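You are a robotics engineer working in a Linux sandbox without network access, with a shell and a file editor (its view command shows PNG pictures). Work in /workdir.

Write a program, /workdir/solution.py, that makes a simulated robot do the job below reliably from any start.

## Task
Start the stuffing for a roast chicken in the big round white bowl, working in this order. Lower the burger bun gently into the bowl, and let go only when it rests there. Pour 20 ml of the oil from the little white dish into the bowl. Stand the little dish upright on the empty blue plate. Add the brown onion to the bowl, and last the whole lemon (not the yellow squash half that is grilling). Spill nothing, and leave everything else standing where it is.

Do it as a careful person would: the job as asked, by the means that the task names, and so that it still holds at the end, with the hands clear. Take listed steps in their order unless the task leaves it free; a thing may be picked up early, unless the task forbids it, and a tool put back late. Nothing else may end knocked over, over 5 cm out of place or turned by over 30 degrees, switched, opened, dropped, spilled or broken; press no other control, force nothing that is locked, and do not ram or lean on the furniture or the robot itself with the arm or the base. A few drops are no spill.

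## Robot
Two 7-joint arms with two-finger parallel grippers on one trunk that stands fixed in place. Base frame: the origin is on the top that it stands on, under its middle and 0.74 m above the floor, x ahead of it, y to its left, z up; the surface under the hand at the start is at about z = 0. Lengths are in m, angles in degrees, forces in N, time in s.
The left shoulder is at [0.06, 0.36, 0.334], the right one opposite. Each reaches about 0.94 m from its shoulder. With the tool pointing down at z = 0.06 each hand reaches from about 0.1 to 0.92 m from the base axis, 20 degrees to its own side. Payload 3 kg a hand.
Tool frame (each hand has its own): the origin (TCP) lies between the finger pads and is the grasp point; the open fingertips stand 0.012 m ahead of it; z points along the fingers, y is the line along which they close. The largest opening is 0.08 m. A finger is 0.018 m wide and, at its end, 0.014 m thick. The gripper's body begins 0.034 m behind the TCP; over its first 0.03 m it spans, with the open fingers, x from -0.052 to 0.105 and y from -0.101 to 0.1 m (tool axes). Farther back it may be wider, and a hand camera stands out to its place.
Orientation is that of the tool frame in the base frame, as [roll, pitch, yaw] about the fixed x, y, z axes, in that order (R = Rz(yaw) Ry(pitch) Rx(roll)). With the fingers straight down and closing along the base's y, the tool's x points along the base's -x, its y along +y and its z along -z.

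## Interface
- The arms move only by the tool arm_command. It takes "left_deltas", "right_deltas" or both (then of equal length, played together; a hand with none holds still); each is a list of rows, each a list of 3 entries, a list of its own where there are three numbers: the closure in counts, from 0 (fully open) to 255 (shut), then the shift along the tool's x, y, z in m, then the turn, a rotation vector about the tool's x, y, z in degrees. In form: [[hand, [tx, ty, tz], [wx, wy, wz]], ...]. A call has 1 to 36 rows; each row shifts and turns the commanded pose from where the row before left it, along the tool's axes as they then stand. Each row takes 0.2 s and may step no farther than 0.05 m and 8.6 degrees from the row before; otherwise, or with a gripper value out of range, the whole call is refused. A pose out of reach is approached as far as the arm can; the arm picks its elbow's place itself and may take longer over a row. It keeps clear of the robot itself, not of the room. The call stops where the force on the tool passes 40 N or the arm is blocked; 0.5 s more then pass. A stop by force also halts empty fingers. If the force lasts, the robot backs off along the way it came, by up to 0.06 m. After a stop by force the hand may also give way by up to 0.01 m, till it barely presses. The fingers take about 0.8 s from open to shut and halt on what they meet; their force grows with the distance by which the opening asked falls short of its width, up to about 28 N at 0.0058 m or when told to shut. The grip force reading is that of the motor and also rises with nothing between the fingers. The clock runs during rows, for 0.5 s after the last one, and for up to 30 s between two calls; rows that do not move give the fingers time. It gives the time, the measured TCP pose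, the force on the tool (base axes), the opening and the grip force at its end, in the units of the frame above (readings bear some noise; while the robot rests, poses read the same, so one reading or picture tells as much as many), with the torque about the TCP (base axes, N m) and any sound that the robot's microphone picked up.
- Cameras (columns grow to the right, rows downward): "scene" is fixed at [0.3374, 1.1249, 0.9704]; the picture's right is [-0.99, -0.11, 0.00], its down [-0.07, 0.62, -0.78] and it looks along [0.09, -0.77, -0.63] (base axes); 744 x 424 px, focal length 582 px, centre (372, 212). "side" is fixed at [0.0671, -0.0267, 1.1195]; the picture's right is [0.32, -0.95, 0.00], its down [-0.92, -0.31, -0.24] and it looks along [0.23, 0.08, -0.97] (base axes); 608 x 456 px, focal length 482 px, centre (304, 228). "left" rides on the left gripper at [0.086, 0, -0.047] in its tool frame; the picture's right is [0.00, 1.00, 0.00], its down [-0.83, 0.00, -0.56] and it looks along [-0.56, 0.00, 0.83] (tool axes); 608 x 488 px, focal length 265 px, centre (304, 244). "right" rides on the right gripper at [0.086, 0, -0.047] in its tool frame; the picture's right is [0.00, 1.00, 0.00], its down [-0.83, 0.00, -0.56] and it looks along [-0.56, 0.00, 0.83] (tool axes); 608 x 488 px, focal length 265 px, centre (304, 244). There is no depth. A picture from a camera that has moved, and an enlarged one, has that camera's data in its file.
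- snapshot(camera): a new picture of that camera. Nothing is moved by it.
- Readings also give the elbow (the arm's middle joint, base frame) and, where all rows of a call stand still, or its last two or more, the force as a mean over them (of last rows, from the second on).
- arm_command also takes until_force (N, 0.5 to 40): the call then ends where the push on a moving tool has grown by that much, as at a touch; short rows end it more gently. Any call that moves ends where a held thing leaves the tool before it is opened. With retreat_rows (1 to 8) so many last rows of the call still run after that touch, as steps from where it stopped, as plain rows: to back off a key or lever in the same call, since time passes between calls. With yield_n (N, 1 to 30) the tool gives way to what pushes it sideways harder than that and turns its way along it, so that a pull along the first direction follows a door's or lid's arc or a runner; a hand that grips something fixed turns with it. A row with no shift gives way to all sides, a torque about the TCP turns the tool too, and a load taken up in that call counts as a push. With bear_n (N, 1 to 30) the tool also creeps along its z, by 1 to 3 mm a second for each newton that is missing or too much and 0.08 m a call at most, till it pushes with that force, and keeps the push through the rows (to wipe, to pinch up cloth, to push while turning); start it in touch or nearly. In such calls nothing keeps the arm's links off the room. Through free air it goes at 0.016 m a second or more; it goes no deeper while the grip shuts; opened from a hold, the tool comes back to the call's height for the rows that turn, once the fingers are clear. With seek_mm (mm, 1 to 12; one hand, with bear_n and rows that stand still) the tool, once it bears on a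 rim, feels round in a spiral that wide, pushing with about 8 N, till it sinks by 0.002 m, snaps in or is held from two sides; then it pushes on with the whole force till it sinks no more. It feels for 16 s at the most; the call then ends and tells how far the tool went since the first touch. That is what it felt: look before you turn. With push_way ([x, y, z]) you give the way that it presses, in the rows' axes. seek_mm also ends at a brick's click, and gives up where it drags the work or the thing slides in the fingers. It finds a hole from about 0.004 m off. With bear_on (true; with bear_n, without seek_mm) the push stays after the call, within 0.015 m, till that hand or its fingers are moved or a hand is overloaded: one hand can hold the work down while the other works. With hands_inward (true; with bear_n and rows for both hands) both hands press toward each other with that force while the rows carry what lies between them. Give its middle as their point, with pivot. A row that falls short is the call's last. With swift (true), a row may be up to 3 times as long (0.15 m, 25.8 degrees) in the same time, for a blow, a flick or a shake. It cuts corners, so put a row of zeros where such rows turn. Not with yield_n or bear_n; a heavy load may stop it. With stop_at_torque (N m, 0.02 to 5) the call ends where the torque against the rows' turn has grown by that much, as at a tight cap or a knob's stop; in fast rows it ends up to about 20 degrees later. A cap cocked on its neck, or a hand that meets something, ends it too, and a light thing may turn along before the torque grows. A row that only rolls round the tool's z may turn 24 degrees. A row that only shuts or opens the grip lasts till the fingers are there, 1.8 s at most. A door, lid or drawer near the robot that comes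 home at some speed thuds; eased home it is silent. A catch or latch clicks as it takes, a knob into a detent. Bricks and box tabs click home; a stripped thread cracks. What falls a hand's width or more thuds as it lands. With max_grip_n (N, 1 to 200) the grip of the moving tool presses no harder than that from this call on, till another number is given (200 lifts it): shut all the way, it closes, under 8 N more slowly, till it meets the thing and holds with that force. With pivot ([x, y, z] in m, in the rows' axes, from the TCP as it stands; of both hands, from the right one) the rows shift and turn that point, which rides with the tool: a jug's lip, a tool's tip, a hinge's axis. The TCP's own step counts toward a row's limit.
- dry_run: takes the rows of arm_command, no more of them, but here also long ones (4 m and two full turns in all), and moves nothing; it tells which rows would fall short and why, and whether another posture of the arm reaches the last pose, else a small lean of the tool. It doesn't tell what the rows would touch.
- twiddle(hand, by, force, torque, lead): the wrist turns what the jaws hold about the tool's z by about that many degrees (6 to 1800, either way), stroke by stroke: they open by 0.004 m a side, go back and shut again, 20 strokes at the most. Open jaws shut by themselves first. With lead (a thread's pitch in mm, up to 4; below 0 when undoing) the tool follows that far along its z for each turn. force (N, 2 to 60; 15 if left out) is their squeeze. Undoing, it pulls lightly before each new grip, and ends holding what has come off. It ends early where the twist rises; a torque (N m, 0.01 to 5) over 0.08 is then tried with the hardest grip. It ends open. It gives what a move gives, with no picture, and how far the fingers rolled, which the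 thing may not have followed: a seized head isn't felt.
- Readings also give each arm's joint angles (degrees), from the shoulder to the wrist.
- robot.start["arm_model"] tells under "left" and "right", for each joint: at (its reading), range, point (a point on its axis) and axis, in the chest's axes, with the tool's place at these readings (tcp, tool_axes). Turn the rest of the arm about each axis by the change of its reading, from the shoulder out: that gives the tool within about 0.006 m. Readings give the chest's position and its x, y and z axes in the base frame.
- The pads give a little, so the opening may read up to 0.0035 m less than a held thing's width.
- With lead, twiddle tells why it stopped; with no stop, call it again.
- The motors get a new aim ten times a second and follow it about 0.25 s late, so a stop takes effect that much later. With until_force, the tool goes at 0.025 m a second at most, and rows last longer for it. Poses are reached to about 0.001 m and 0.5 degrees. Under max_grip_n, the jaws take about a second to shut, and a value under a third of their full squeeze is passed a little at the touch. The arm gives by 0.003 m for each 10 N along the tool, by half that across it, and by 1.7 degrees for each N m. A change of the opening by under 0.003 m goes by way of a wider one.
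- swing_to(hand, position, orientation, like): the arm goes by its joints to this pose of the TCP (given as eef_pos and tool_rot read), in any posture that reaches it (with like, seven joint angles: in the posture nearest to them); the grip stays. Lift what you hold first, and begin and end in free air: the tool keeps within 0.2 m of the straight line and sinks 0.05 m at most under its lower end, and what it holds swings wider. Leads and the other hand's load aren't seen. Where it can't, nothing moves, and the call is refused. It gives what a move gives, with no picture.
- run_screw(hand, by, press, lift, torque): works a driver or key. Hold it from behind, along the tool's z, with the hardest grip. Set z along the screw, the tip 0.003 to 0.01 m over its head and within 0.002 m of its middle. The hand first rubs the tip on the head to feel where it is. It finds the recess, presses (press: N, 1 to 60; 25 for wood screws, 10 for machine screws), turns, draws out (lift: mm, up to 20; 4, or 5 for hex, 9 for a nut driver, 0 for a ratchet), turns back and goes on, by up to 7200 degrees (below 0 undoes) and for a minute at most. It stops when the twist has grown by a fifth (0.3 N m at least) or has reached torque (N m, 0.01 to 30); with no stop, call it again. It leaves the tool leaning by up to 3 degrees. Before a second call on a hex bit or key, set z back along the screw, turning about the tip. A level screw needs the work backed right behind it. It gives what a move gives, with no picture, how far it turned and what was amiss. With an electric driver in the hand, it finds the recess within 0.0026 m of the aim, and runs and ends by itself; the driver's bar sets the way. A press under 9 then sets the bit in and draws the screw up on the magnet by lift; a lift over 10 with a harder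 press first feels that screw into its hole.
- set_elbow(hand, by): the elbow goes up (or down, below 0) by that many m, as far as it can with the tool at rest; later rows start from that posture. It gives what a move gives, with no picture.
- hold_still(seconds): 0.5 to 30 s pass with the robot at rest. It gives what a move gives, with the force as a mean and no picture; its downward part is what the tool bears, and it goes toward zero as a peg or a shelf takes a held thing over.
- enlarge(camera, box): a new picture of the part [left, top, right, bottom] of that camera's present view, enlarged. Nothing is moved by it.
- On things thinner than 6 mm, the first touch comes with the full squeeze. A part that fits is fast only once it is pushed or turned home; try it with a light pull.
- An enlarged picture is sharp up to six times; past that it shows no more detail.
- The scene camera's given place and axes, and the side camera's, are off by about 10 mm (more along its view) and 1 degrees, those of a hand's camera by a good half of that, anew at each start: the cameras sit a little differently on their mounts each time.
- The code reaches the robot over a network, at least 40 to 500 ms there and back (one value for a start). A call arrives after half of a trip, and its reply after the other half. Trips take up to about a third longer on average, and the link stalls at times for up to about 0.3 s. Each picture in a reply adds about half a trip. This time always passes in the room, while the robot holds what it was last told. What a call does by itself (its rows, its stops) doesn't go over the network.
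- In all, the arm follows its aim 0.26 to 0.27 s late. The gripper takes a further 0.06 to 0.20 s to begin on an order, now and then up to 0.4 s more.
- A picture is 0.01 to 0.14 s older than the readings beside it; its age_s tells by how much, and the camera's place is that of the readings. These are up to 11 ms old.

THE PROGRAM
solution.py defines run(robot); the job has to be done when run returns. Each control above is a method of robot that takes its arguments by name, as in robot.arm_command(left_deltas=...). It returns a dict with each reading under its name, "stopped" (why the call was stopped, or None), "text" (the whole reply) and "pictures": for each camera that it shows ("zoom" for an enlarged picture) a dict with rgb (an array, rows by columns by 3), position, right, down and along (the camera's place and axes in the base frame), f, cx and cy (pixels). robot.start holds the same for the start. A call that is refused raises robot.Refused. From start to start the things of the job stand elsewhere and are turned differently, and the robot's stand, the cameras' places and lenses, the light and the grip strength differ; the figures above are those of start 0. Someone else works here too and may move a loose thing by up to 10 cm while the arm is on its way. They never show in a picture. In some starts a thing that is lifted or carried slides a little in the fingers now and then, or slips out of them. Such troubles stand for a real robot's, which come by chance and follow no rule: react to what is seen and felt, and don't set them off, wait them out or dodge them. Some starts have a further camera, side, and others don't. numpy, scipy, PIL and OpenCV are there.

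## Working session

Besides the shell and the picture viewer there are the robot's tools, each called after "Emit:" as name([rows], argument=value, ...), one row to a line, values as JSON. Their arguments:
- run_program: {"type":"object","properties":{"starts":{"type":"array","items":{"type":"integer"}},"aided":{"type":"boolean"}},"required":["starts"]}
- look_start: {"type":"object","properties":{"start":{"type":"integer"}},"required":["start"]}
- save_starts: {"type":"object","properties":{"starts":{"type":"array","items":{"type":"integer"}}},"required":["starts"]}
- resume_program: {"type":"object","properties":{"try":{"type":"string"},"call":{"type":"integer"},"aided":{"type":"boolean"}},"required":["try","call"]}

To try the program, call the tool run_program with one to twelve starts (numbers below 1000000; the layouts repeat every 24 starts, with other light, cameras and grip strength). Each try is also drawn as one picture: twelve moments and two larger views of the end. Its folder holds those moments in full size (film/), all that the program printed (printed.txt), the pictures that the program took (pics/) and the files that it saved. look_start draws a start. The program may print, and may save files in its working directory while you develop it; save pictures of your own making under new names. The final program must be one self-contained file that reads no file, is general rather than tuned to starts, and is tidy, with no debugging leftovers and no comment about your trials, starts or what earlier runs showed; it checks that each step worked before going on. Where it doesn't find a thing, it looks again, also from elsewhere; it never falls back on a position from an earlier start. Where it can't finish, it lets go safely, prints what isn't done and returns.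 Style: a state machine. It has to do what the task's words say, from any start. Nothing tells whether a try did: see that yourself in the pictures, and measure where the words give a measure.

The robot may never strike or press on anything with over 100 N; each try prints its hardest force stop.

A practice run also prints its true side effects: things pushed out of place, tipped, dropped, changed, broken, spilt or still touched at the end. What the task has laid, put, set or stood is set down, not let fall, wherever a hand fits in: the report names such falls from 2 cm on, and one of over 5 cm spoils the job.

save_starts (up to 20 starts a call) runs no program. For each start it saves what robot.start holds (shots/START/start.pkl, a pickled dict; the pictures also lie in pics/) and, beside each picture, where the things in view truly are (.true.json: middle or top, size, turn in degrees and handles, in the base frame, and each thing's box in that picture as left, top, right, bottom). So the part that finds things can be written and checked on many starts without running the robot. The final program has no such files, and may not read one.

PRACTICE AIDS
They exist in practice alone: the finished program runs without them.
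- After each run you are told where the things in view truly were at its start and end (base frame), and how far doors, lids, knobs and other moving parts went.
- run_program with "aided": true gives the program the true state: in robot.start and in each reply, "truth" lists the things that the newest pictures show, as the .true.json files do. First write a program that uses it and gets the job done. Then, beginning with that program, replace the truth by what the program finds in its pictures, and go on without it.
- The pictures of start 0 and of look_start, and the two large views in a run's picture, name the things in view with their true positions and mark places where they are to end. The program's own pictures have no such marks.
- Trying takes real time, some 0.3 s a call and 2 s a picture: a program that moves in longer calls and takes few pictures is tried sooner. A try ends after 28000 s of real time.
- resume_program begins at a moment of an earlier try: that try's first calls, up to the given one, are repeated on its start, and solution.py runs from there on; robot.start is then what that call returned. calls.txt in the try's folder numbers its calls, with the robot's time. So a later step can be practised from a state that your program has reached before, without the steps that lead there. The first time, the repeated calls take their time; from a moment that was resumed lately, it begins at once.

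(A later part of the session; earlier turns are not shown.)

```bash
cd /workdir; cat dev/src/d_vision.py
```

```text
# ---------------------------------------------------------------- seeing

class Eye:
    """A hand camera's mount in the tool frame: as it is given, and as it has been found to be."""

    def __init__(self, picture, pose):
        self.given_frame = np.array([picture[key] for key in ("right", "down", "along")]) @ axes(pose)
        self.given_place = (np.array(picture["position"]) - pose[:3]) @ axes(pose)
        self.shift, self.turn = np.zeros(3), np.zeros(3)

    def placed(self, tcp, tool):
        """The camera's position and axes in the base frame."""
        tool = tool @ Rotation.from_rotvec(self.turn).as_matrix()
        return tcp + tool @ (self.given_place + self.shift), self.given_frame @ tool.T


class View:
    """A hand camera's picture, balanced on its own white."""

    def __init__(self, picture, eye, gap):
        self.eye, self.gap = eye, gap
        given = np.array([picture[key] for key in ("right", "down", "along")])
        self.tool = Rotation.from_matrix(given.T @ eye.given_frame).as_matrix()
        self.tcp = np.array(picture["position"]) - self.tool @ eye.given_place
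        self.focus, self.middle = picture["f"], np.array([picture["cx"], picture["cy"]]) - 0.5
        self.rgb = cv2.GaussianBlur(np.asarray(picture["rgb"], np.float32), (0, 0), 0.8)
        most, least = self.rgb.max(2), self.rgb.min(2)
        white = np.median(self.rgb[(least >= 0.7 * most) & (most >= 0.6 * np.percentile(least, 90))], axis=0)
        self.colour = self.rgb / np.maximum(np.nan_to_num(white), 1.0)
        self.hue, self.saturation, self.value = cv2.split(cv2.cvtColor(self.colour, cv2.COLOR_RGB2HSV))
        self.place()

    def place(self):
        """Take over the mount as it is known now, and mark what the fingers hide."""
        self.position, self.frame = self.eye.placed(self.tcp, self.tool)
        self.hidden = np.ones(self.hue.shape, np.uint8)
        self.hidden[3:-25, 3:-3] = 0
        for side in (-1, 1):
            finger = [(x, side * (self.gap / 2 + y), z) for x in (-0.0115, 0.0115)
                      for y, z in ((-0.002, 0.012), (0.015, 0.012), (-0.002, -0.04), (0.034, -0.04))]
            self.hide(finger)

    def hide(self, points):
        """Mark as hidden what lies behind these points of the tool frame."""
        corners = self.pixels(self.tcp + points @ self.tool.T)
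        cv2.fillConvexPoly(self.hidden, cv2.convexHull(corners.astype(np.int32)), 1)

    def pixels(self, points):
        seen = (points - self.position) @ self.frame.T
        return self.middle + self.focus * seen[..., :2] / np.maximum(seen[..., 2:], 1e-3)

    def rays(self, pixels):
        flat = (pixels - self.middle) / self.focus
        rays = np.concatenate([flat, np.ones_like(flat[..., :1])], -1) @ self.frame
        return rays / length(rays)[..., None]

    def sample(self, image, points, outside=0.0):
        """What the image holds where the points appear."""
        pixels = self.pixels(points)
        return ndimage.map_coordinates(np.asarray(image, np.float32), [pixels[..., 1], pixels[..., 0]],
                                       order=1, cval=outside)

    def shows(self, points):
        return self.sample(self.hidden, points, 1.0) < 0.5

    def mask(self, name):
        """Pixels in that thing's colour."""
        low, high, strength = HUES[name]
        return (self.hue > low) & (self.hue < high) & (self.saturation > strength) & (self.value > 0.2)


def outlines(view, name):
    """For each patch in that food's colour, the rays along its edge."""
    coloured = view.mask(name) & (view.hidden == 0)
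    mask = cv2.morphologyEx(coloured.astype(np.uint8), cv2.MORPH_CLOSE, np.ones((5, 5)))
    mask = cv2.morphologyEx(mask, cv2.MORPH_OPEN, np.ones((5, 5)))
    cut = cv2.dilate(view.hidden, np.ones((7, 7)))
    warmth = view.colour[..., 0] - view.colour[..., 2]
    steps = np.linspace(-3, 4, 15)
    for edge in cv2.findContours(mask, cv2.RETR_EXTERNAL, cv2.CHAIN_APPROX_NONE)[0]:
        patch = cv2.drawContours(np.zeros_like(mask), [edge], 0, 1, cv2.FILLED) > 0
        if patch.sum() < 200 or coloured[patch].mean() < 0.85:
            continue
        if np.median(warmth[patch]) < WARMTH[name] or np.median(view.saturation[patch]) < 0.48:
            continue
        edge = edge[np.linspace(0, len(edge), int(np.clip(len(edge) / 4, 80, 160)), endpoint=False).astype(int), 0]
        along = np.roll(edge, -2, 0) - np.roll(edge, 2, 0)
        outward = along[:, ::-1] * [-1, 1] / (length(along)[:, None] + 1e-6)
        lines = edge[:, None] + steps[:, None] * outward[:, None]
        fall = np.maximum(-np.gradient(ndimage.map_coordinates(warmth, lines.T[::-1], order=1).T, axis=1), 1e-4)
        sharp = edge + outward * (fall ** 3 @ steps / (fall ** 3).sum(1))[:, None]
        sharp = sharp[cut[edge[:, 1], edge[:, 0]] == 0]
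        beside = ndimage.map_coordinates(view.value, (edge + 6 * outward).T[::-1], order=0, mode="nearest")
        on_grill = np.mean(beside < 0.35) > 0.6
        if len(sharp) >= 40 and not on_grill:
            yield view.rays(sharp)


def fit_food(view, name, rays, at, axis):
    """The food near this place whose silhouette runs along the rays; its quality is the share of it found."""
    shape = SHAPES[name]
    steps = np.linspace(-0.045, 0.045, 19)[:, None, None]

    def placed(values):
        return Thing(name, values[:3], heading(bearing(axis) + 1000 * values[3]) if shape.lying else UP)

    def misses(values, rays):
        nearest = rays @ (values[:3] - view.position)
        return placed(values).distance(view.position + (nearest[:, None] + steps) * rays).min(0)

    values = np.r_[at, 0.0] if shape.lying else at
    for scale in (0.005, 0.0015):
        near = rays[np.abs(misses(values, rays)) < 3.5 * scale]
        if len(near) < 20:
            return Thing(name, at, axis, 0.0)
        values = least_squares(lambda v: np.r_[misses(v, near), 0.04 * (v[:3] - at)], values,
                               loss="cauchy", f_scale=scale, max_nfev=25).x
    thing = placed(values)
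    sight = thing.at - view.position
    close = rays[np.abs(misses(values, rays)) < 0.002 + 0.003 * length(sight)]
    side = np.cross(sight, view.frame[0])
    around = np.arctan2(close @ side * length(sight), close @ np.cross(sight, side))
    thing.quality = len(set(np.floor(around * 8 / np.pi))) / 16
    return thing


def find_foods(view, name):
    """All patches of a picture that have this food's colour, shape and size."""
    shape, found = SHAPES[name], []
    for rays in outlines(view, name):
        sight = rays.mean(0) / length(rays.mean(0))
        spread = np.median(length(rays - sight))
        at = view.position + sight * np.median(length(shape.outline)) / spread
        if not -0.15 < at[2] < 0.3:
            continue
        axis = UP
        if shape.lying:
            level = view.position + rays * (at[2] - view.position[2]) / rays[:, 2:]
            axis = np.linalg.svd(level - level.mean(0))[2][0]
        thing = fit_food(view, name, rays, at, axis)
        if thing.quality >= 0.55:
            found.append(thing)
    return found


def fit_vessel(view, name, at):
    """The standing vessel whose rim shows near this place; its quality is the share found of the rim in view."""
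    radius, height = RIMS[name]
    spokes = heading(np.arange(0.0, 360.0, 4.0))
    grain = max(0.0012, length(at - view.position) / view.focus * 0.8)
    steps = np.linspace(-6, 6, 37) * grain
    centre = np.r_[at[:2], height]
    for _ in range(3):
        points = centre + (radius + steps)[:, None] * spokes[:, None]
        if name == "plate":
            marks = -ndimage.gaussian_filter1d(view.sample(view.saturation, points), 3, order=1) * 3
        else:
            marks = -ndimage.gaussian_filter1d(view.sample(view.colour[..., 1], points), 3, order=2) * 9
        marks *= np.exp(-(steps / grain / 7) ** 2)
        shown = view.shows(points[:, 18])
        usable = shown & (marks.max(1) > 0.003)
        if usable.sum() < 25:
            return Thing(name, at, quality=0.0)
        out, slopes = steps[marks.argmax(1)][usable], np.c_[spokes[usable, :2], np.ones(usable.sum())]
        fit = least_squares(lambda v: np.r_[slopes @ v - out, v[2]], np.zeros(3), loss="cauchy", f_scale=grain)
        centre[:2] += fit.x[:2]
    close = np.abs(fit.fun[:-1]) < 0.6 * grain + 0.015 * radius
    return Thing(name, np.r_[centre[:2], 0.0], quality=close.sum() / (0.8 * shown.sum() + 0.2 * len(spokes)))


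def coloured_as(view, thing):
    """Whether a vessel shows its own colours: blue, white, or white round oil."""
    radius, height = RIMS[thing.name]
    spokes = heading(np.arange(0.0, 360.0, 10.0))

    def share(mask, size, z):
        points = thing.at + z * UP + size * radius * spokes
        return np.sum((view.sample(mask, points) > 0.5) & view.shows(points)) / max(12, view.shows(points).sum())

    white = (view.saturation < 0.2) & (view.value > 0.55)
    if thing.name == "plate":
        return share(view.mask("plate"), 0.9, height) > 0.6
    if thing.name == "bowl":
        return share(white, 0.95, height) > 0.6
    oil = view.mask("dish") & (view.colour[..., 0] - view.colour[..., 2] < WARMTH["lemon"])
    return share(white, 1.0, height) > 0.6 and share(oil, 0.35, 0.022) > 0.6


def find_vessels(view, name):
    """All circles of this vessel's size and colours in a picture."""
    radius, height = RIMS[name]
    cell = radius / 16 if name == "dish" else 0.004
    xs, ys = np.arange(0.0, 0.95, cell), np.arange(-0.85, 0.7, cell)
    plane = np.stack(np.meshgrid(xs, ys, [height], indexing="ij"), -1)[:, :, 0]
    blur = max(0.3, 0.4 * cell * view.focus / view.position[2])
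    flat = view.sample(cv2.GaussianBlur(view.colour[..., 1], (0, 0), blur), plane)
    dx, dy = np.gradient(flat)
    seen = ndimage.binary_erosion(view.shows(plane), iterations=2)
    grain = (dx + 1j * dy) ** 2 / (dx ** 2 + dy ** 2 + 0.012 ** 2) * seen
    span = np.arange(-int(radius / cell) - 4, int(radius / cell) + 5)
    offsets = span[:, None] + 1j * span
    ring = np.exp(-(np.abs(offsets) - radius / cell) ** 2 / 2)
    ring = ring / ring.sum() * np.exp(2j * np.angle(offsets))
    votes = sum(cv2.filter2D(part(grain), -1, part(ring), borderType=cv2.BORDER_CONSTANT) for part in (np.real, np.imag))
    peaks = np.argwhere((votes > 0.2) & (votes == ndimage.maximum_filter(votes, 15)))
    found = []
    for i, j in peaks[np.argsort(-votes[tuple(peaks.T)])][:20]:
        guess = Thing(name, [xs[i], ys[j], 0.0])
        if coloured_as(view, guess):
            thing = fit_vessel(view, name, guess.at)
            if thing.quality >= 0.6:
                found.append(thing)
    return found


def find(view, name):
    """Everything in a picture that looks like this thing and is at a height where it can be."""
    found = find_foods(view, name) if name in FOODS else find_vessels(view, name)
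    return [thing for thing in found if -0.02 < thing.at[2] < (0.19 if name == "bun" else 0.1)]


def find_again(view, known):
    """The thing where it was, or else near there; None if this picture does not show it."""
    if known.name in FOODS:
        rays = np.concatenate([np.zeros((0, 3)), *outlines(view, known.name)])
        guesses = known.at + np.r_[[np.zeros(3)], 0.022 * heading(np.arange(0.0, 360.0, 60.0))]
        found = [fit_food(view, known.name, rays, guess, known.axis) for guess in guesses]
        found = [thing for thing in found if thing.quality >= 0.5 and abs(thing.at[2] - known.at[2]) < 0.025]
    else:
        found = [fit_vessel(view, known.name, known.at)]
        found = [thing for thing in found if thing.quality >= 0.6 and coloured_as(view, thing)]
    if not found or max(thing.quality for thing in found) < 0.75:
        found += [thing for thing in find(view, known.name) if apart(thing.at, known.at) < 0.15]
    return max(found, key=lambda thing: thing.quality - 3 * length(thing.at - known.at), default=None)


def agreed(views, name):
    """The sightings (view, thing) of one thing on which the most pictures agree."""
    sightings = [(view, thing) for view in views for thing in find(view, name)]
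    groups = [[(view, thing) for view, thing in sightings if length(thing.at - middle.at) < 0.03]
              for _, middle in sightings]
    groups = [group for group in groups if len({id(view) for view, _ in group}) >= 2]
    return max(groups, key=lambda group: sum(thing.quality for _, thing in group), default=[])
```

```bash
cd /workdir; cat dev/src/e_mount.py dev/src/f_room.py dev/src/g_plan.py
```

```text
PAD_OUTLINE = np.array([(9, 9.2, -6), (9, 8.8, 9.1), (9, -1.2, 9), (-9, 0.2, -5.9), (-9, 8.6, -5.9),
                        (8, 8.5, -5.7)]) / 1000.0          # two runs of corners, from the finger's face


def shift_by_pads(views):
    """How far a hand camera sits from its given place, told by where the dark finger pads appear."""
    view = views[-1]
    brightest = np.sqrt(np.max([each.rgb.mean(2) for each in views], axis=0))
    shares, ends = np.linspace(0.1, 0.9, 9)[:, None, None], np.array([0, 1, 3, 4])
    edge = (PAD_OUTLINE[ends] * (1 - shares) + PAD_OUTLINE[ends + 1] * shares).reshape(-1, 3)
    along = np.tile(PAD_OUTLINE[ends + 1] - PAD_OUTLINE[ends], (len(shares), 1))
    points, outward = [], []
    for side in (-1, 1):
        here, ahead = (view.tcp + (local + [0, view.gap / 2, 0]) * [1, side, 1] @ view.tool.T
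                       for local in (edge, edge + 0.01 * along))
        tangent = view.pixels(ahead) - view.pixels(here)
        points.append(here)
        outward.append(side * tangent[:, ::-1] * [-1, 1] / length(tangent)[:, None])
    points, outward = np.concatenate(points), np.concatenate(outward)
    best = np.zeros(3)
    for step, count, width in ((0.002, 13, 3.0), (0.0007, 4, 1.5), (0.0002, 4, 1.0)):
        shade = cv2.GaussianBlur(brightest, (0, 0), width)
        grid = best + step * (np.indices((2 * count + 1,) * 3).reshape(3, -1).T - count)
        pixels = view.pixels(points - (grid @ view.tool.T)[:, None])
        outer, inner = (ndimage.map_coordinates(shade, (pixels + way * width * outward).T[::-1], order=1)
                        for way in (1, -1))
        best = grid[np.argmax((outer - inner).mean(0))]
    return best


def reconcile(sightings, eyes):
    """Places of the things, and turns of these cameras' mounts, that suit all the sightings best."""
    names = list(sightings)
    first = np.array([np.median([thing.at for _, thing in sightings[name]], axis=0) for name in names])
    marks = [(k, view, thing.quality, RIMS[name][1] * UP if name in RIMS else np.zeros(3), thing.at)
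             for k, name in enumerate(names) for view, thing in sightings[name]]
    seen = [view.frame @ (at + rim - view.position) for _, view, _, rim, at in marks]
    held = np.array([[0.0, 0.0, 30.0 if name in RIMS else 0.2] for name in names])

    def misses(values):
        moves = values[:first.size].reshape(-1, 3)
        for eye, turn in zip(eyes, values[first.size:].reshape(-1, 3)):
            eye.turn = turn
        errors = [(held * moves).ravel(), 0.1 * values[first.size:]]
        for (k, view, quality, rim, _), was in zip(marks, seen):
            position, frame = view.eye.placed(view.tcp, view.tool)
            now = frame @ (first[k] + moves[k] + rim - position)
            errors.append(quality ** 2 * (now / length(now) - was / length(was)))
        return np.concatenate(errors)

    best = least_squares(misses, np.zeros(first.size + 3 * len(eyes)), loss="soft_l1", f_scale=0.002, max_nfev=20).x
    misses(best)
    places = first + best[:first.size].reshape(-1, 3)
    surest = {name: max(sightings[name], key=lambda s: s[1].quality - apart(s[0].position, s[1].at))[1] for name in names}
    return {name: Thing(name, at, surest[name].axis) for name, at in zip(names, places)}


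# ---------------------------------------------------------------- the room

def bare(view):
    """Pixels of empty table, floor or plate: wide, even patches that are white or bluish."""
    smooth = np.log(cv2.medianBlur(view.colour, 5) + 0.05)
    warmth = cv2.GaussianBlur(smooth[..., 0] + smooth[..., 1] - 2 * smooth[..., 2], (0, 0), 1.2)
    rough = (np.hypot(*np.gradient(smooth[..., 1])) > 0.018) | (np.hypot(*np.gradient(warmth)) > 0.014)
    plain = ~rough & (view.value > 0.25) & (view.saturation < 0.35) | view.mask("plate")
    patches, count = ndimage.label(ndimage.binary_opening(plain & (view.hidden == 0), iterations=2))
    red, green, blue = (ndimage.mean(view.colour[..., k], patches, np.arange(count + 1)) for k in range(3))
    wide = (np.bincount(patches.ravel()) > 1000) & ((green > 0.8) & (red < 1.1 * blue) | (red < 0.92 * blue))
    wide[0] = False
    return cv2.morphologyEx(wide[patches].astype(np.uint8), cv2.MORPH_CLOSE, np.ones((9, 9)))


class Clutter:
    """Everything else on the table: the space that no picture shows to be empty."""

    CORNER, CELL, CELLS = np.array([0.15, -0.9, 0.025]), 0.01, (80, 165, 30)

    def __init__(self, views, things):
        points = self.CORNER + self.CELL * np.moveaxis(np.indices(self.CELLS), 0, -1)
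        seen, empty = np.zeros(self.CELLS, int), np.zeros(self.CELLS, bool)
        for view in views:
            seen += view.shows(points)
            empty |= view.sample(bare(view), points) > 0.99
        for thing in things:
            top = thing.at[2] + thing.shape.outline[:, 1].max()
            size = max(thing.shape.radius, thing.shape.outline[-1, 1])
            empty |= (apart(points, thing.at) < size + 0.022) & (points[..., 2] < top + 0.08)
        parts, _ = ndimage.label(ndimage.binary_opening((seen >= 2) & ~empty, np.ones((2, 2, 2))))
        standing = np.isin(parts, parts[..., :3]) & (parts > 0)
        self.solid = (parts > 0) & (ndimage.distance_transform_edt(~standing) * self.CELL < 0.1)
        self.field = ndimage.distance_transform_edt(~self.solid) * self.CELL

    def distance(self, points):
        cells = (points - self.CORNER) / self.CELL
        beyond = length(cells - np.clip(cells, 0, np.array(self.CELLS) - 1)) * self.CELL
        return np.hypot(ndimage.map_coordinates(self.field, np.moveaxis(cells, -1, 0), order=1, mode="nearest"), beyond)


class Post:
    """An upright cylinder on the table."""

    def __init__(self, at, radius, top):
        self.at, self.radius, self.top = at, radius, top

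    def distance(self, points):
        out, above = apart(points, self.at) - self.radius, points[..., 2] - self.top
        return np.hypot(np.maximum(out, 0), np.maximum(above, 0)) + np.minimum(np.maximum(out, above), 0)


class Rod:
    """A round bar with round ends."""

    def __init__(self, a, b, radius):
        self.a, self.along, self.radius = a, b - a, radius

    def distance(self, points):
        share = np.clip((points - self.a) @ self.along / (self.along @ self.along), 0, 1)
        return length(points - self.a - share[..., None] * self.along) - self.radius


def robot_parts(arm, other):
    """What one arm's hand has to keep clear of: both columns, the mast and the links of the other arm."""
    _, _, (points,), (hinges,) = other.forward(other.joints[None])
    return [Rod(arm.shoulder * [1, 1, 0], arm.shoulder, 0.08), Rod(np.zeros(3), 1.2 * UP, 0.05),
            Rod(other.shoulder * [1, 1, 0], points[3], 0.08), Rod(points[3], points[4], 0.08),
            Rod(other.shoulder - 0.075 * hinges[1], other.shoulder + 0.075 * hinges[1], 0.08)]


# ---------------------------------------------------------------- planning

Grip = namedtuple("Grip", "opening force thinnest thickest standoff")
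GRIPS = {"bun": Grip(0.068, 3, 0.012, 0.06, 0.05), "dish": Grip(0.024, 200, 0.001, 0.009, 0.035),
         "onion": Grip(0.08, 15, 0.055, 0.078, 0.055), "lemon": Grip(0.08, 15, 0.042, 0.075, 0.05)}
AROUND = np.arange(0.0, 360.0, 10.0)
PITCHES = (0.0, -20.0, 20.0)
ONION_GRIPS = ((42.0, 0.007), (32.0, 0.011), (-22.0, 0.015), (0.0, 0.018))     # pitch, and how far back its tip keeps the hand
RIM_LEAN = 16.0                 # the slope of the dish's wall
POUR_TILT = 31.3                # tilted so, the dish keeps all but 20 ml
LAY_STEPS = ((60, 0.05, 0.22), (55, 0.055, 0.135), (50, 0.055, 0.09), (40, 0.056, 0.079), (30, 0.058, 0.071))


def hand_balls(gap):
    """Fingers, body, camera and wrist as balls (x, y, z, radius) in the tool frame."""
    fingers = [(x, side * (gap / 2 + size), z, size) for side in (-1, 1) for x in (-0.003, 0.003)
               for z, size in ((0.005, 0.007), (-0.005, 0.007), (-0.015, 0.01), (-0.026, 0.013))]
    palm = [(x, y, -0.05, 0.016) for x in (-0.008, 0.008) for y in np.linspace(-0.086, 0.086, 9)]
    body = [(0.0, y, -0.075, 0.032) for y in np.linspace(-0.072, 0.072, 5)]
    rest = [(-0.036, 0.0, -0.062, 0.018), (0.084, 0.0, -0.056, 0.028), (0.05, 0.0, -0.08, 0.025),
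            (0.0, 0.0, -0.125, 0.045), (0.0, 0.0, -0.17, 0.05), (0.0, 0.0, -0.22, 0.06)]
    return np.array(fingers + palm + body + rest)


class Held:
    """A thing in a hand, placed in the tool frame."""

    def __init__(self, thing, pose):
        self.name, self.shape, self.side = thing.name, thing.shape, np.sign(pose[5])
        self.offset, self.axis = (thing.at - pose[:3]) @ axes(pose), thing.axis @ axes(pose)

    def thing(self, pose):
        return Thing(self.name, pose[:3] + axes(pose) @ self.offset, axes(pose) @ self.axis, doubt=0.01)

    def pose_with(self, point, at, angles):
        """The tool pose with these angles that brings a point of the tool frame to a place."""
        pose = np.r_[at, angles]
        return shifted(pose, -axes(pose) @ point)

    def balls(self):
        """Points on its surface, as balls of no size."""
        spokes = Rotation.align_vectors([self.axis], [UP])[0].apply(heading(AROUND[::3]))
        points = np.concatenate([self.offset + z * self.axis + r * spokes for r, z in self.shape.outline])
        return np.c_[points, np.zeros(len(points))]


def clearances(obstacles, poses, balls):
    """The least room between the balls and each obstacle, for each pose."""
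    points = poses[..., None, :3] + balls[:, :3] @ axes(poses).swapaxes(-1, -2)
    return np.stack([(each.distance(points) - balls[:, 3]).min(-1) for each in obstacles], -1)


def effort(arm, routes, balls, obstacles):
    """How awkward each route is for an arm: close to things, to its joints' ends or to its reach."""
    routes = arm.unwound_routes(routes)
    joints, worst = np.tile(arm.joints, (len(routes), 1)), np.zeros(len(routes))
    for poses in arm.between(arm.aim, routes[:, 0], np.linspace(0, 1, 9)[1:]).swapaxes(0, 1):
        joints = arm.follow(joints, poses)[0]
    for poses in routes.swapaxes(0, 1):
        joints, miss, points = arm.follow(joints, poses, 6)
        forearm = points[:, 3:4] + np.linspace(0, 1, 4)[:, None] * (points[:, 4:5] - points[:, 3:4])
        room = np.minimum(clearances(obstacles, poses, balls),
                          np.stack([each.distance(forearm).min(1) - 0.07 for each in obstacles], -1))
        spare = np.minimum(joints - arm.low, arm.high - joints)
        stretch = length(points[:, 4] - arm.shoulder)
        worst = np.maximum(worst, np.exp(-room / 0.01).sum(1) + np.exp(-spare / 0.12).sum(1)
                           + np.exp((stretch - 0.71) / 0.015) + miss / 0.004)
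    return worst + np.abs(routes[:, 0, 3] - arm.aim[3]) / 2000


def way_over(arm, goal, balls, obstacles):
    """Up, across and down to the goal, as low as is clear; it may bow inward and slant away from the other arm."""
    def raised(pose):
        away = pose[:3] - arm.shoulder * [1, -1, 1]
        rise = max(0.0, z - pose[2])
        return shifted(pose, rise * UP + slant * min(rise, 0.12) * (length(away[:2]) < 0.32) * heading(bearing(away)))

    near_start, near_goal = clearances(obstacles, np.array([arm.aim, goal]), balls) - 0.005
    tried = []
    for z, bow, slant in itertools.product(np.arange(0.2, HIGH + 0.02, 0.03), (0.0, 0.08, 0.15), (0.0, 0.5, 1.0)):
        middle = arm.between(raised(arm.aim), raised(goal), [0.5])[0]
        middle[:3] -= bow * (apart(middle, arm.shoulder) > 0.58) * heading(bearing(middle[:3] - arm.shoulder))
        way = np.array([arm.aim, raised(arm.aim), middle, raised(goal), goal])
        poses = arm.between(way[:-1], way[1:], np.linspace(0, 1, 12)).reshape(-1, 6)
        steps = np.diff(poses, axis=0, prepend=poses[:1])
        gone = np.cumsum(length(steps[:, :2]) + 0.002 * length(steps[:, 3:]))[:, None]
        needed = np.minimum(near_start + 0.2 * gone, near_goal + 0.2 * (gone[-1] - gone))
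        lack = np.max(np.minimum(needed, 0.045) - clearances(obstacles, poses, balls))
        tried.append((max(lack, 0.0) + 0.02 * z, way if bow else np.delete(way, 2, 0)))
        if lack <= 0:
            break
    way = min(tried, key=lambda each: each[0])[1]
    return [pose for last, pose in zip(way, way[1:]) if np.abs(pose - last).max() > 0.001]


def grip_routes(thing):
    """Ways in to take hold of a thing, and what speaks against each."""
    middle = np.r_[thing.at[:2], thing.shape.seat if thing.at[2] < thing.shape.seat + 0.01 else thing.at[2]]
    if thing.name == "bun":
        grips = [(leaning(middle + 0.003 * UP - 0.041 * heading(toward), toward, 78.0, side), 0.0)
                 for toward in AROUND for side in (-1, 1)]
    elif thing.name == "dish":
        grips = [(backed(leaning(middle + 0.02 * UP - 0.0385 * heading(toward), toward, RIM_LEAN, side), 0.012), 0.0)
                 for toward in AROUND for side in (-1, 1)]
    elif thing.name == "onion":
        grips = [(backed(np.r_[middle, yaw, pitch, 0.0], back), 100 * (back - 0.007))
                 for yaw in AROUND for pitch, back in ONION_GRIPS]
    else:
        grips = [(backed(np.r_[middle, bearing(thing.axis) + skew, pitch, 0.0], 0.002),
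                  (wrap(2 * skew) / 70) ** 2 + abs(pitch) / 100)
                 for skew in AROUND if abs(wrap(2 * skew)) <= 80 for pitch in PITCHES]
    routes = [[backed(grip, 0.11), backed(grip, GRIPS[thing.name].standoff), grip] for grip, _ in grips]
    return np.array(routes), np.array([dislike for _, dislike in grips])


def lay_routes(held, bowl):
    """Ways down into the bowl with the bun: the hand rights itself as it sinks, to clear the rim."""
    return np.array([[leaning(bowl.at - out * heading(toward) + z * UP, toward, lean, held.side)
                      for lean, out, z in LAY_STEPS] for toward in AROUND]), 0.0


def pour_routes(held, bowl, bun):
    """Ways to bring the dish's lip over the free part of the bowl and to tilt the dish about it."""
    routes, dislike = [], []
    free = heading(bearing(bowl.at - bun.at))
    for toward in AROUND:
        level = leaning(np.zeros(3), toward, RIM_LEAN, held.side)
        lip = held.offset + (0.03 * UP + held.shape.radius * heading(toward)) @ axes(level)
        spot = bowl.at + 0.042 * free - 0.008 * heading(toward)
        routes.append([held.pose_with(lip, spot + z * UP, [level[3], 0.0, held.side * (RIM_LEAN - tilt)])
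                       for z, tilt in ((0.19, 0.0), (0.11, 0.0), (0.105, 17.0), (0.1, POUR_TILT))])
        dislike.append((apart(spot - held.shape.radius * heading(toward), bowl.at) / 0.1) ** 2)
    return np.array(routes), np.array(dislike)


def stand_routes(held, plate):
    """Ways down onto the middle of the plate with the dish."""
    return np.array([[held.pose_with(held.offset, plate.at + z * UP, [yaw, 0.0, held.side * RIM_LEAN])
                      for z in (0.12, 0.04, 0.009)] for yaw in AROUND]), 0.0


def add_routes(held, bowl, contents):
    """Ways down into the bowl with a round food, ending where it or the open hand would touch."""
    spots = [bowl.at + out * heading(angle) + 0.16 * UP for out in (0.02, 0.04, 0.052, 0.064) for angle in AROUND[::2]]
    poses = np.array([held.pose_with(held.offset, spot, [yaw, pitch, 0.0])
                      for spot in spots for yaw in AROUND[::2] for pitch in PITCHES])
    balls = np.r_[held.balls()[::2], hand_balls(min(WIDEST, 2 * held.shape.radius + 0.01))]
    for _ in range(7):
        poses[:, 2] -= clearances([bowl] + contents, poses, balls).min(1)
    dislike = (poses[:, 2] + (axes(poses) @ held.offset)[:, 2]) / 0.02 + np.abs(poses[:, 4]) / 150
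    best = np.argsort(dislike)[:400]
    return (np.array([[at_height(pose, 0.2), shifted(pose, 0.035 * UP), pose] for pose in poses[best]]),
            dislike[best] - dislike.min())
```

```bash
cd /workdir; cat dev/src/h_job.py; cat dev/dbg.py; cat dev/build.sh
```

```text
# ---------------------------------------------------------------- the job

SURVEY = {"left": [(15, 0.58, 0.46, 0, 20), (45, 0.55, 0.46, 0, 25), (30, 0.38, 0.46, 0, 30),
                   (-5, 0.38, 0.46, 0, 30), (0, 0.62, 0.48, 165, 0), (28, 0.66, 0.46, 150, 0)],
          "right": [(12, 0.36, 0.46, 0, 30), (-25, 0.42, 0.46, 0, 30), (0, 0.58, 0.46, 0, 20),
                    (35, 0.58, 0.46, 0, 22), (20, 0.64, 0.46, 140, 0), (-14, 0.6, 0.5, 165, 0)]}
ASIDE = {"left": (-20, 0.47, 0.5, 105, -5), "right": (-35, 0.47, 0.5, 110, -5)}
STEPS = {"bun": "the bun is not in the bowl", "oil": "the oil is not poured", "dish": "the dish is not on the plate",
         "onion": "the onion is not in the bowl", "lemon": "the lemon is not in the bowl"}
BRISK, STEADY, SLOW, CREEP = (0.047, 8.0), (0.025, 5.0), (0.008, 2.0), (0.0012, 0.8)      # m and degrees a row
MOVED = 0.012                   # a thing that is seen farther than this from its place has been moved
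MOST_STATES = 50


class Setback(Exception):
    """A step did not go as planned."""


class Job:
    """The state machine: each state is a method that returns the next one."""

    def __init__(self, robot):
        self.robot = robot
        self.arms = [Arm(robot.start, name) for name in HANDS]
        self.eyes = {arm: Eye(robot.start["pictures"][arm.name], arm.pose) for arm in self.arms}
        aside = [arm.imagined(arm.around(*ASIDE[arm.name])) for arm in self.arms]
        self.robot_parts = {arm.name: robot_parts(arm, other) for arm, other in zip(self.arms, aside[::-1])}
        self.room = {"table": Post(np.zeros(3), 9.0, 0.0)}
        self.todo, self.failed_grips = list(STEPS), []
        self.arm, self.held = None, None

    def run(self):
        state = self.survey
        for turn in range(MOST_STATES + 1):
            try:
                state = self.give_up() if turn == MOST_STATES else state()
            except (Setback, self.robot.Refused) as trouble:
                print(f"{state.__name__}: {trouble}")
                state = self.recover
            if state is None:
                break
        print("Not done: " + "; ".join(STEPS[step] for step in self.todo) if self.todo else "The job is done.")

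    # ---- moving

    def note(self, reply):
        for arm in self.arms:
            arm.read(reply)
        return reply

    def play(self, ways, pace=BRISK, eased=False, **options):
        """Lead arms through their poses together; tells why the robot stopped early, if it did."""
        ways = {arm: way or [arm.aim] for arm, way in ways.items()}
        rows = {arm: arm.rows(arm.aim, way, arm.opening, *pace, eased) for arm, way in ways.items()}
        count = max(len(each) for each in rows.values())
        for each in rows.values():
            each += [[each[-1][0], [0.0] * 3, [0.0] * 3]] * (count - len(each))
        for first in range(0, count, 36):
            deltas = {arm.name + "_deltas": each[first:first + 36] for arm, each in rows.items()}
            stopped = self.note(self.robot.arm_command(**deltas, **options))["stopped"]
            if stopped:
                break
        for arm, way in ways.items():
            short = length(arm.pose[:3] - way[-1][:3]) > 0.01 or np.abs(axes(arm.pose) - axes(way[-1])).max() > 0.06
            stopped = stopped or ("the arm fell short" if short else None)
            arm.aim = arm.pose if stopped else way[-1]
        return stopped

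    def move(self, way, pace=BRISK, eased=False, **options):
        stopped = self.play({self.arm: list(way)}, pace, eased, **options)
        if stopped:
            raise Setback(stopped)
        self.check_hold()

    def feel(self, way, force, pace=CREEP):
        """Go slowly until something is touched; tells whether that happened."""
        stopped = self.play({self.arm: list(way)}, pace, until_force=force)
        self.check_hold()
        return bool(stopped)

    def rest(self, seconds=0.5):
        reply = self.note(self.robot.hold_still(seconds=seconds))
        for arm in self.arms:
            arm.aim = arm.pose
        return reply

    def swing(self, arm, goal):
        """Take an empty hand up clear of the table, then by its joints to a high pose, the elbow up."""
        if np.abs(goal - arm.aim).max() < 1 and length(goal[:3] - arm.aim[:3]) < 0.01:
            return
        if arm.aim[2] < HIGH - 0.03:
            above = np.r_[arm.over(arm.aim[:3])[:3], arm.aim[3], 0.0, 0.0]
            self.play({arm: way_over(arm, above, hand_balls(WIDEST), self.obstacles(arm))})
        if arm.pose[2] < HIGH - 0.08:
            raise Setback("the hand did not come clear of the table")
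        turn = Rotation.from_matrix(axes(goal)).as_euler("xyz", degrees=True)
        like = np.degrees(arm.imagined(goal).joints)
        self.note(self.robot.swing_to(hand=arm.name, position=goal[:3].tolist(), orientation=turn.tolist(), like=like.tolist()))
        arm.aim = arm.pose

    def stand_aside(self, arm):
        self.swing(arm, arm.around(*ASIDE[arm.name]))

    def holding(self):
        return self.held is not None and GRIPS[self.held.name].thinnest < self.arm.gap < GRIPS[self.held.name].thickest

    def check_hold(self):
        if self.held and not self.holding():
            raise Setback(f"the {self.held.name} is not between the fingers")

    def obstacles(self, arm, *without):
        return [each for name, each in self.room.items() if name not in without] + self.robot_parts[arm.name]

    def balls(self):
        if self.held:
            return np.r_[hand_balls(self.arm.gap), self.held.balls()]
        return hand_balls(self.arm.opening)

    def travel(self, goal):
        way = way_over(self.arm, goal, self.balls(), self.obstacles(self.arm))
        self.move(way, STEADY if self.held else BRISK, eased=True)

    # ---- looking

    def view(self, arm):
        view = View(self.robot.snapshot(camera=arm.name)["pictures"][arm.name], self.eyes[arm], arm.gap)
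        if self.held and arm is self.arm:
            view.hide(self.held.balls()[:, :3])
        return view

    def look(self, name):
        """Find a thing again, with the working hand's camera or else the other; tells how it has moved."""
        self.rest()
        known = self.room[name]
        for arm in sorted(self.arms, key=lambda arm: arm is not self.arm):
            view = self.view(arm)
            seen = find_again(view, known)
            if seen:
                moved = known.take_in(seen, view.position)
                for rider in self.riders(name):
                    self.room[rider].at[:2] += moved[:2]
                return moved
        return None

    def seek(self, name):
        """Look for a thing from higher up, and from other sides."""
        start = self.arm.aim
        high = np.r_[self.arm.over(start[:3])[:2], 0.36, start[3:]]
        turn = 50.0 * np.sign(self.arm.over(start[:3])[3] + 45.0 * self.arm.inward - start[3])
        for pose in (high, high + [0, 0, 0, turn, 0, 0], high + [0, 0, 0.06, 2 * turn, 0, 0]):
            self.travel(pose)
            if self.look(name) is not None:
                return
        raise Setback(f"the {name} is not in sight")

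    def riders(self, name):
        """What goes along when this thing is moved."""
        if name == "bowl":
            return [food for food in FOODS if food not in self.todo]
        return ["can"] if name == "bun" and self.room["bun"].at[2] > 0.1 else []

    # ---- planning

    def onward(self, held):
        """The stations that a held thing still has to go to: the target and what else is met there, and the routes."""
        bowl = self.room["bowl"]
        if held.name == "bun":
            yield ("bowl", "table"), lay_routes(held, bowl)
        elif held.name == "dish":
            if "oil" in self.todo:
                yield ("bowl", "bun"), pour_routes(held, bowl, self.room["bun"])
            yield ("plate", "table"), stand_routes(held, self.room["plate"])
        else:
            inside = self.riders("bowl")
            yield ("bowl", *inside), add_routes(held, bowl, [self.room[food] for food in inside])

    def grip_costs(self, arm, name):
        """The routes to a thing and their costs for an arm, with what follows counted in."""
        thing = self.room[name]
        routes, dislike = grip_routes(thing)
        balls, sides = hand_balls(GRIPS[name].opening), np.sign(routes[:, -1, 5])
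        cost = effort(arm, routes, balls, self.obstacles(arm, name, *self.riders(name))) + dislike
        for failed in self.failed_grips:
            cost += np.exp(-length(routes[:, 0, :3] - failed[:3]) / 0.05 - np.abs(wrap(routes[:, 0, 3] - failed[3])) / 40)
        for side in np.unique(sides):
            for met, (further, against) in self.onward(Held(thing, routes[sides == side][0, -1])):
                there = arm.imagined(arm.over(self.room[met[0]].at))
                cost[sides == side] += np.min(effort(there, further, balls, self.obstacles(arm, name, *met)) + against)
        return routes, cost

    def reachable(self, routes, cost):
        """The cheapest route that the robot itself says it can follow."""
        arm, cost = self.arm, cost.copy()
        for _ in range(10):
            route = arm.unwound_routes(routes[cost.argmin()])
            if cost.min() > 8:
                break
            way = way_over(arm, route[0], self.balls(), self.obstacles(arm)) + list(route[1:])
            rows = arm.rows(arm.aim, way, arm.opening, 0.12, 24.0)[:36]
            if "every row is in reach" in self.robot.dry_run(**{arm.name + "_deltas": rows})["text"]:
                return route
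            cost += 2 * np.exp(-(length(wrap(routes[:, 0, 3:] - route[0, 3:])) / 25) ** 2)
        raise Setback("no way there is clear and in reach")

    def approach(self, name, route):
        """Go to the route's first two poses and look from each; gives the rest, or None if the thing has moved."""
        self.travel(route[0])
        moved = self.look(name)
        if moved is not None and length(moved) < MOVED:
            route[:, :3] += moved
            self.move(route[1:2], STEADY, eased=True)
            moved = self.look(name)
            if moved is not None and length(moved) < MOVED:
                route[:, :3] += moved
                return route[1:]
            self.move(route[:1], STEADY, eased=True)
        if moved is None:
            self.seek(name)
        return None

    def deliver(self):
        """Bring the held thing close to its next station; gives the route's last poses, or None to plan anew."""
        met, (routes, dislike) = next(self.onward(self.held))
        cost = effort(self.arm, routes, self.balls(), self.obstacles(self.arm, *met)) + dislike
        return self.approach(met[0], self.reachable(routes, cost))

    # ---- states

    def survey(self):
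        """Look over the table with both hands, and find the things and the clutter."""
        views = {arm: [] for arm in self.arms}
        for arm in self.arms:
            arm.opening = WIDEST
        self.play({arm: [at_height(arm.aim, max(HIGH, arm.aim[2]))] for arm in self.arms})
        for k in range(len(SURVEY["left"])):
            self.play({arm: [arm.around(*SURVEY[arm.name][k])] for arm in self.arms})
            for arm in self.arms:
                views[arm].append(self.view(arm))
        for arm in self.arms:
            self.eyes[arm].shift = shift_by_pads(views[arm])
        views = sum(views.values(), [])
        for view in views:
            view.place()
        sightings = {name: seen for name in SHAPES if (seen := agreed(views, name))}
        missing = [name for name in SHAPES if name not in sightings and (name in self.todo or name not in self.room)]
        if missing:
            raise Setback("not found: " + ", ".join(missing))
        self.room.update(reconcile(sightings, list(self.eyes.values())))
        for view in views:
            view.place()
        self.room["clutter"] = Clutter(views, [self.room[name] for name in SHAPES])
        if self.room["bun"].at[2] > 0.1:
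            self.room["can"] = Post(self.room["bun"].at.copy(), 0.033, self.room["bun"].at[2] - SHAPES["bun"].seat)
        return self.next_step

    def next_step(self):
        if not self.todo:
            return self.finish
        if not self.held:
            return self.pick
        return {"bun": self.lay_bun, "oil": self.pour, "dish": self.stand_dish}.get(self.todo[0], self.add)

    def pick(self):
        name = "dish" if self.todo[0] == "oil" else self.todo[0]
        grip, at = GRIPS[name], self.room[name].at
        self.arm = arm = min(self.arms, key=lambda arm: self.grip_costs(arm.imagined(arm.over(at)), name)[1].min())
        self.stand_aside(self.arms[arm is self.arms[0]])
        self.swing(arm, arm.over(at))
        arm.opening = grip.opening
        if self.look(name) is None:
            self.seek(name)
        planned = self.reachable(*self.grip_costs(arm, name))
        route = self.approach(name, planned)
        if route is None:
            return self.pick
        self.failed_grips.append(planned[0])
        self.feel(route, 4.0, SLOW)
        if length(arm.pose[:3] - route[-1, :3]) > 0.005:
            raise Setback(f"something was touched on the way to the {name}")
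        arm.opening = 0.0
        self.play({arm: []}, max_grip_n=grip.force)
        self.rest(1.5)
        self.held = Held(self.room.pop(name), arm.pose)
        self.check_hold()
        self.move([shifted(arm.aim, 0.08 * UP)], SLOW, eased=True)
        self.failed_grips.clear()
        return self.next_step

    def let_go(self, opening):
        self.room[self.held.name], self.held = self.held.thing(self.arm.pose), None
        self.arm.opening = opening

    def lay_bun(self):
        route = self.deliver()
        if route is None:
            return self.lay_bun
        arm, bowl = self.arm, self.room["bowl"]
        self.feel(route[1:], 2.0)
        self.rest(2.0)
        upper = axes(arm.aim)[:, 1] * np.sign(axes(arm.aim)[2, 1])
        self.let_go(arm.gap)
        self.room["bun"] = Thing("bun", bowl.at + 0.033 * heading(bearing(arm.aim[:3] - bowl.at)) + 0.036 * UP, doubt=0.01)
        while arm.opening < 0.045:
            arm.opening += 0.007
            self.move([shifted(arm.aim, 0.0035 * upper)])
        self.move([backed(arm.aim, 0.04)], (0.002, 1.0))
        self.move([backed(arm.aim, 0.13)], STEADY)
        return self.inspect

    def inspect(self):
        """See that a food has come to rest in the bowl."""
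        name = self.todo[0]
        if self.look(name) is None:
            self.seek(name)
        if apart(self.room[name].at, self.room["bowl"].at) < RIMS["bowl"][0]:
            self.todo.remove(name)
        return self.next_step

    def pour(self):
        route = self.deliver()
        if route is None:
            return self.pour
        self.move(route[:2], SLOW)
        self.move(route[2:], (0.002, 1.0))
        self.todo.remove("oil")
        self.rest(13.0)
        self.move(route[1::-1], (0.008, 3.0))
        self.rest(2.0)
        return self.next_step

    def stand_dish(self):
        route = self.deliver()
        if route is None:
            return self.stand_dish
        self.move([shifted(route[-1], 0.006 * UP)], SLOW, eased=True)
        if not self.feel([shifted(route[-1], -0.01 * UP)], 2.0):
            raise Setback("the dish did not meet the plate")
        self.let_go(GRIPS["dish"].opening)
        self.move([])
        self.move([backed(self.arm.aim, 0.04)], SLOW)
        self.move([backed(self.arm.aim, 0.08)], STEADY)
        self.todo.remove("dish")
        return self.next_step

    def add(self):
        route = self.deliver()
        if route is None:
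            return self.add
        if not self.feel([shifted(route[-1], 0.012 * UP)], 2.0, SLOW):
            self.feel([shifted(route[-1], -0.03 * UP)], 2.0)
        self.let_go(min(WIDEST, self.arm.gap + 0.012))
        self.move([])
        self.move([backed(self.arm.aim, 0.04)], SLOW)
        self.move([shifted(self.arm.aim, 0.09 * UP)], STEADY)
        return self.inspect

    def give_up(self):
        return None

    def finish(self):
        for arm in self.arms:
            self.stand_aside(arm)

    def recover(self):
        """Get clear of things after a setback; what is no longer held is looked for anew."""
        arm = self.arm
        self.rest()
        if self.held and not self.holding():
            self.let_go(GRIPS[self.held.name].opening)
        if arm and arm.aim[2] < 0.25:
            self.play({arm: [backed(arm.aim, 0.04), shifted(backed(arm.aim, 0.04), 0.06 * UP)]}, SLOW)
        if self.held:
            return self.next_step
        for arm in self.arms:
            self.stand_aside(arm)
        for arm in self.arms:
            self.swing(arm, arm.around(*SURVEY[arm.name][0]))
        return self.survey


def run(robot):
    Job(robot).run()


# ================= practice-only logging layer
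import builtins as _b, traceback as _tb, os as _os
_LOG=[]
def print(*a):
    _LOG.append(' '.join(str(x) for x in a))
    if _ECHO: _b.print(_LOG[-1])
_ECHO=False
_TN={'burger bun':'bun','onion':'onion','lemon':'lemon','white vegetable bowl':'bowl','white oil dish':'dish','blue meat plate':'plate'}
def _f(v,k=1000): return '('+','.join('%d'%round(x*k) for x in v)+')'
class _Spy:
    def __init__(s,robot): s.r=robot; s.start=robot.start; s.Refused=robot.Refused; s.T={}; s.t=0; s.n=0; s.raw={}; s.see(robot.start,True); s.last=robot.start
    def see(s,r,quiet=False):
        for t in r.get('truth',[]):
            if t['name'] not in _TN and t['name'] not in ('drink can','olive oil bottle','pepper mill','salt shaker','barbecue sauce bottle','dial'): continue
            k=_TN.get(t['name'],t['name']); c=np.array(t['centre']); s.raw[k]=t
            if k in s.T and length(c-s.T[k])>0.0025 and not quiet:
                own=_JOB.held is not None and _JOB.held.name==k; e=''
                if own:
                    p=_JOB.arm; q=copy.copy(p); q.read(s.last); e='inhand'+_f((c-q.pose[:3])@axes(q.pose))
                print(f"      {'truth' if own else 'TRUTH'} {k} {_f(s.T[k])}->{_f(c)}", 'tilt %s'%t['tilt'] if t.get('tilt') else '',e)
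            if k not in s.T or length(c-s.T[k])>0.0025: s.T[k]=c
    def __getattr__(s,name):
        def call(**kw):
            if s.n>420 or s.t>1100: raise RuntimeError('practice cap')
            r=getattr(s.r,name)(**kw); s.n+=1; s.t=r.get('t',s.t)
            if 'left_eef_pos' in r: s.last=r
            if name=='dry_run':
                if 'every row is in reach' not in r['text']: print('   DRY:',r['text'][:260].replace('\n',' '))
            elif name in('arm_command','hold_still','swing_to') and _JOB.arm is not None:
                h=kw.get('hand') or ([k.split('_')[0] for k in kw if k.endswith('deltas')]+[_JOB.arm.name])[0]
                x={k:v for k,v in r.items() if 'sound' in k or 'heard' in k}
                print(f"    #{s.n} {s.t:.0f}s {name[:4]} {h[0]} {_f(r[h+'_eef_pos'])} gap {r[h+'_finger_gap']*1000:.1f}/{r.get(h+'_gripper_force')} F{r.get(h+'_mean force',r[h+'_wrist_force'])} J{_f(r[h+'_joint angles'],1)}",('STOP '+r['stopped'][:170]) if r.get('stopped') else '',('SOUND '+str(x)) if x else '')
            s.see(r)
            return r
        return call
def _wrap(name):
    f=getattr(Job,name)
    def g(self,*a,**k):
        print(f'== {name} #{_SPY.n} t={_SPY.t:.0f} todo={self.todo[:1]}'); return f(self,*a,**k)
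    g.__name__=name; setattr(Job,name,g)
for _n in ('survey','pick','lay_bun','pour','stand_dish','add','finish','recover','give_up','check','seek','inspect','review','top_up'):
    if hasattr(Job,_n): _wrap(_n)
_look=Job.look
def _look2(self,name,*a,**k):
    m=_look(self,name,*a,**k); th=self.room[name]; t=_SPY.raw.get(name); e=''
    if m is None: print(f'   look {name} #{_SPY.n} NOT SEEN'); return m
    if t:
        c=np.array(t['centre']); d=th.at-c
        if name in RIMS: d[2]=0
        if name=='onion': d[2]+=.013
        e='err'+_f(d)
    print(f'   look {name} #{_SPY.n} at{_f(th.at)} q{th.quality:.2f} {e}','MOVED'+_f(m) if length(m)>=MOVED else ''); return m
Job.look=_look2
_reach=Job.reachable
def _reach2(self,routes,cost):
    r=_reach(self,routes,cost); k=np.argmin(np.abs(routes[:,-1,:3]-r[-1,:3]).sum(1)+np.abs(wrap(routes[:,-1,3:]-r[-1,3:])).sum(1))
    print(f'   plan {self.arm.name} best {cost.min():.2f} took {cost[k]:.2f} end {_f(r[-1,:3])} {_f(r[-1,3:],1)}'); return r
Job.reachable=_reach2
MOST_STATES=26
def run(robot):
    global _SPY,_JOB
    _SPY=_Spy(robot); _JOB=Job(_SPY)
    try: _JOB.run()
    except Exception: print('CRASH',_tb.format_exc())
    _b.print(_LOG[-1][-300:],'setbacks',sum(l.startswith('== recover') for l in _LOG))
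    open('log.txt','w').write('\n'.join(_LOG)+'\n')
#!/bin/bash
# build.sh [extra files...]
cd /workdir; cat dev/src/*.py "$@" > solution.py; python3 -m py_compile solution.py && wc -l solution.py; rm -rf __pycache__
```

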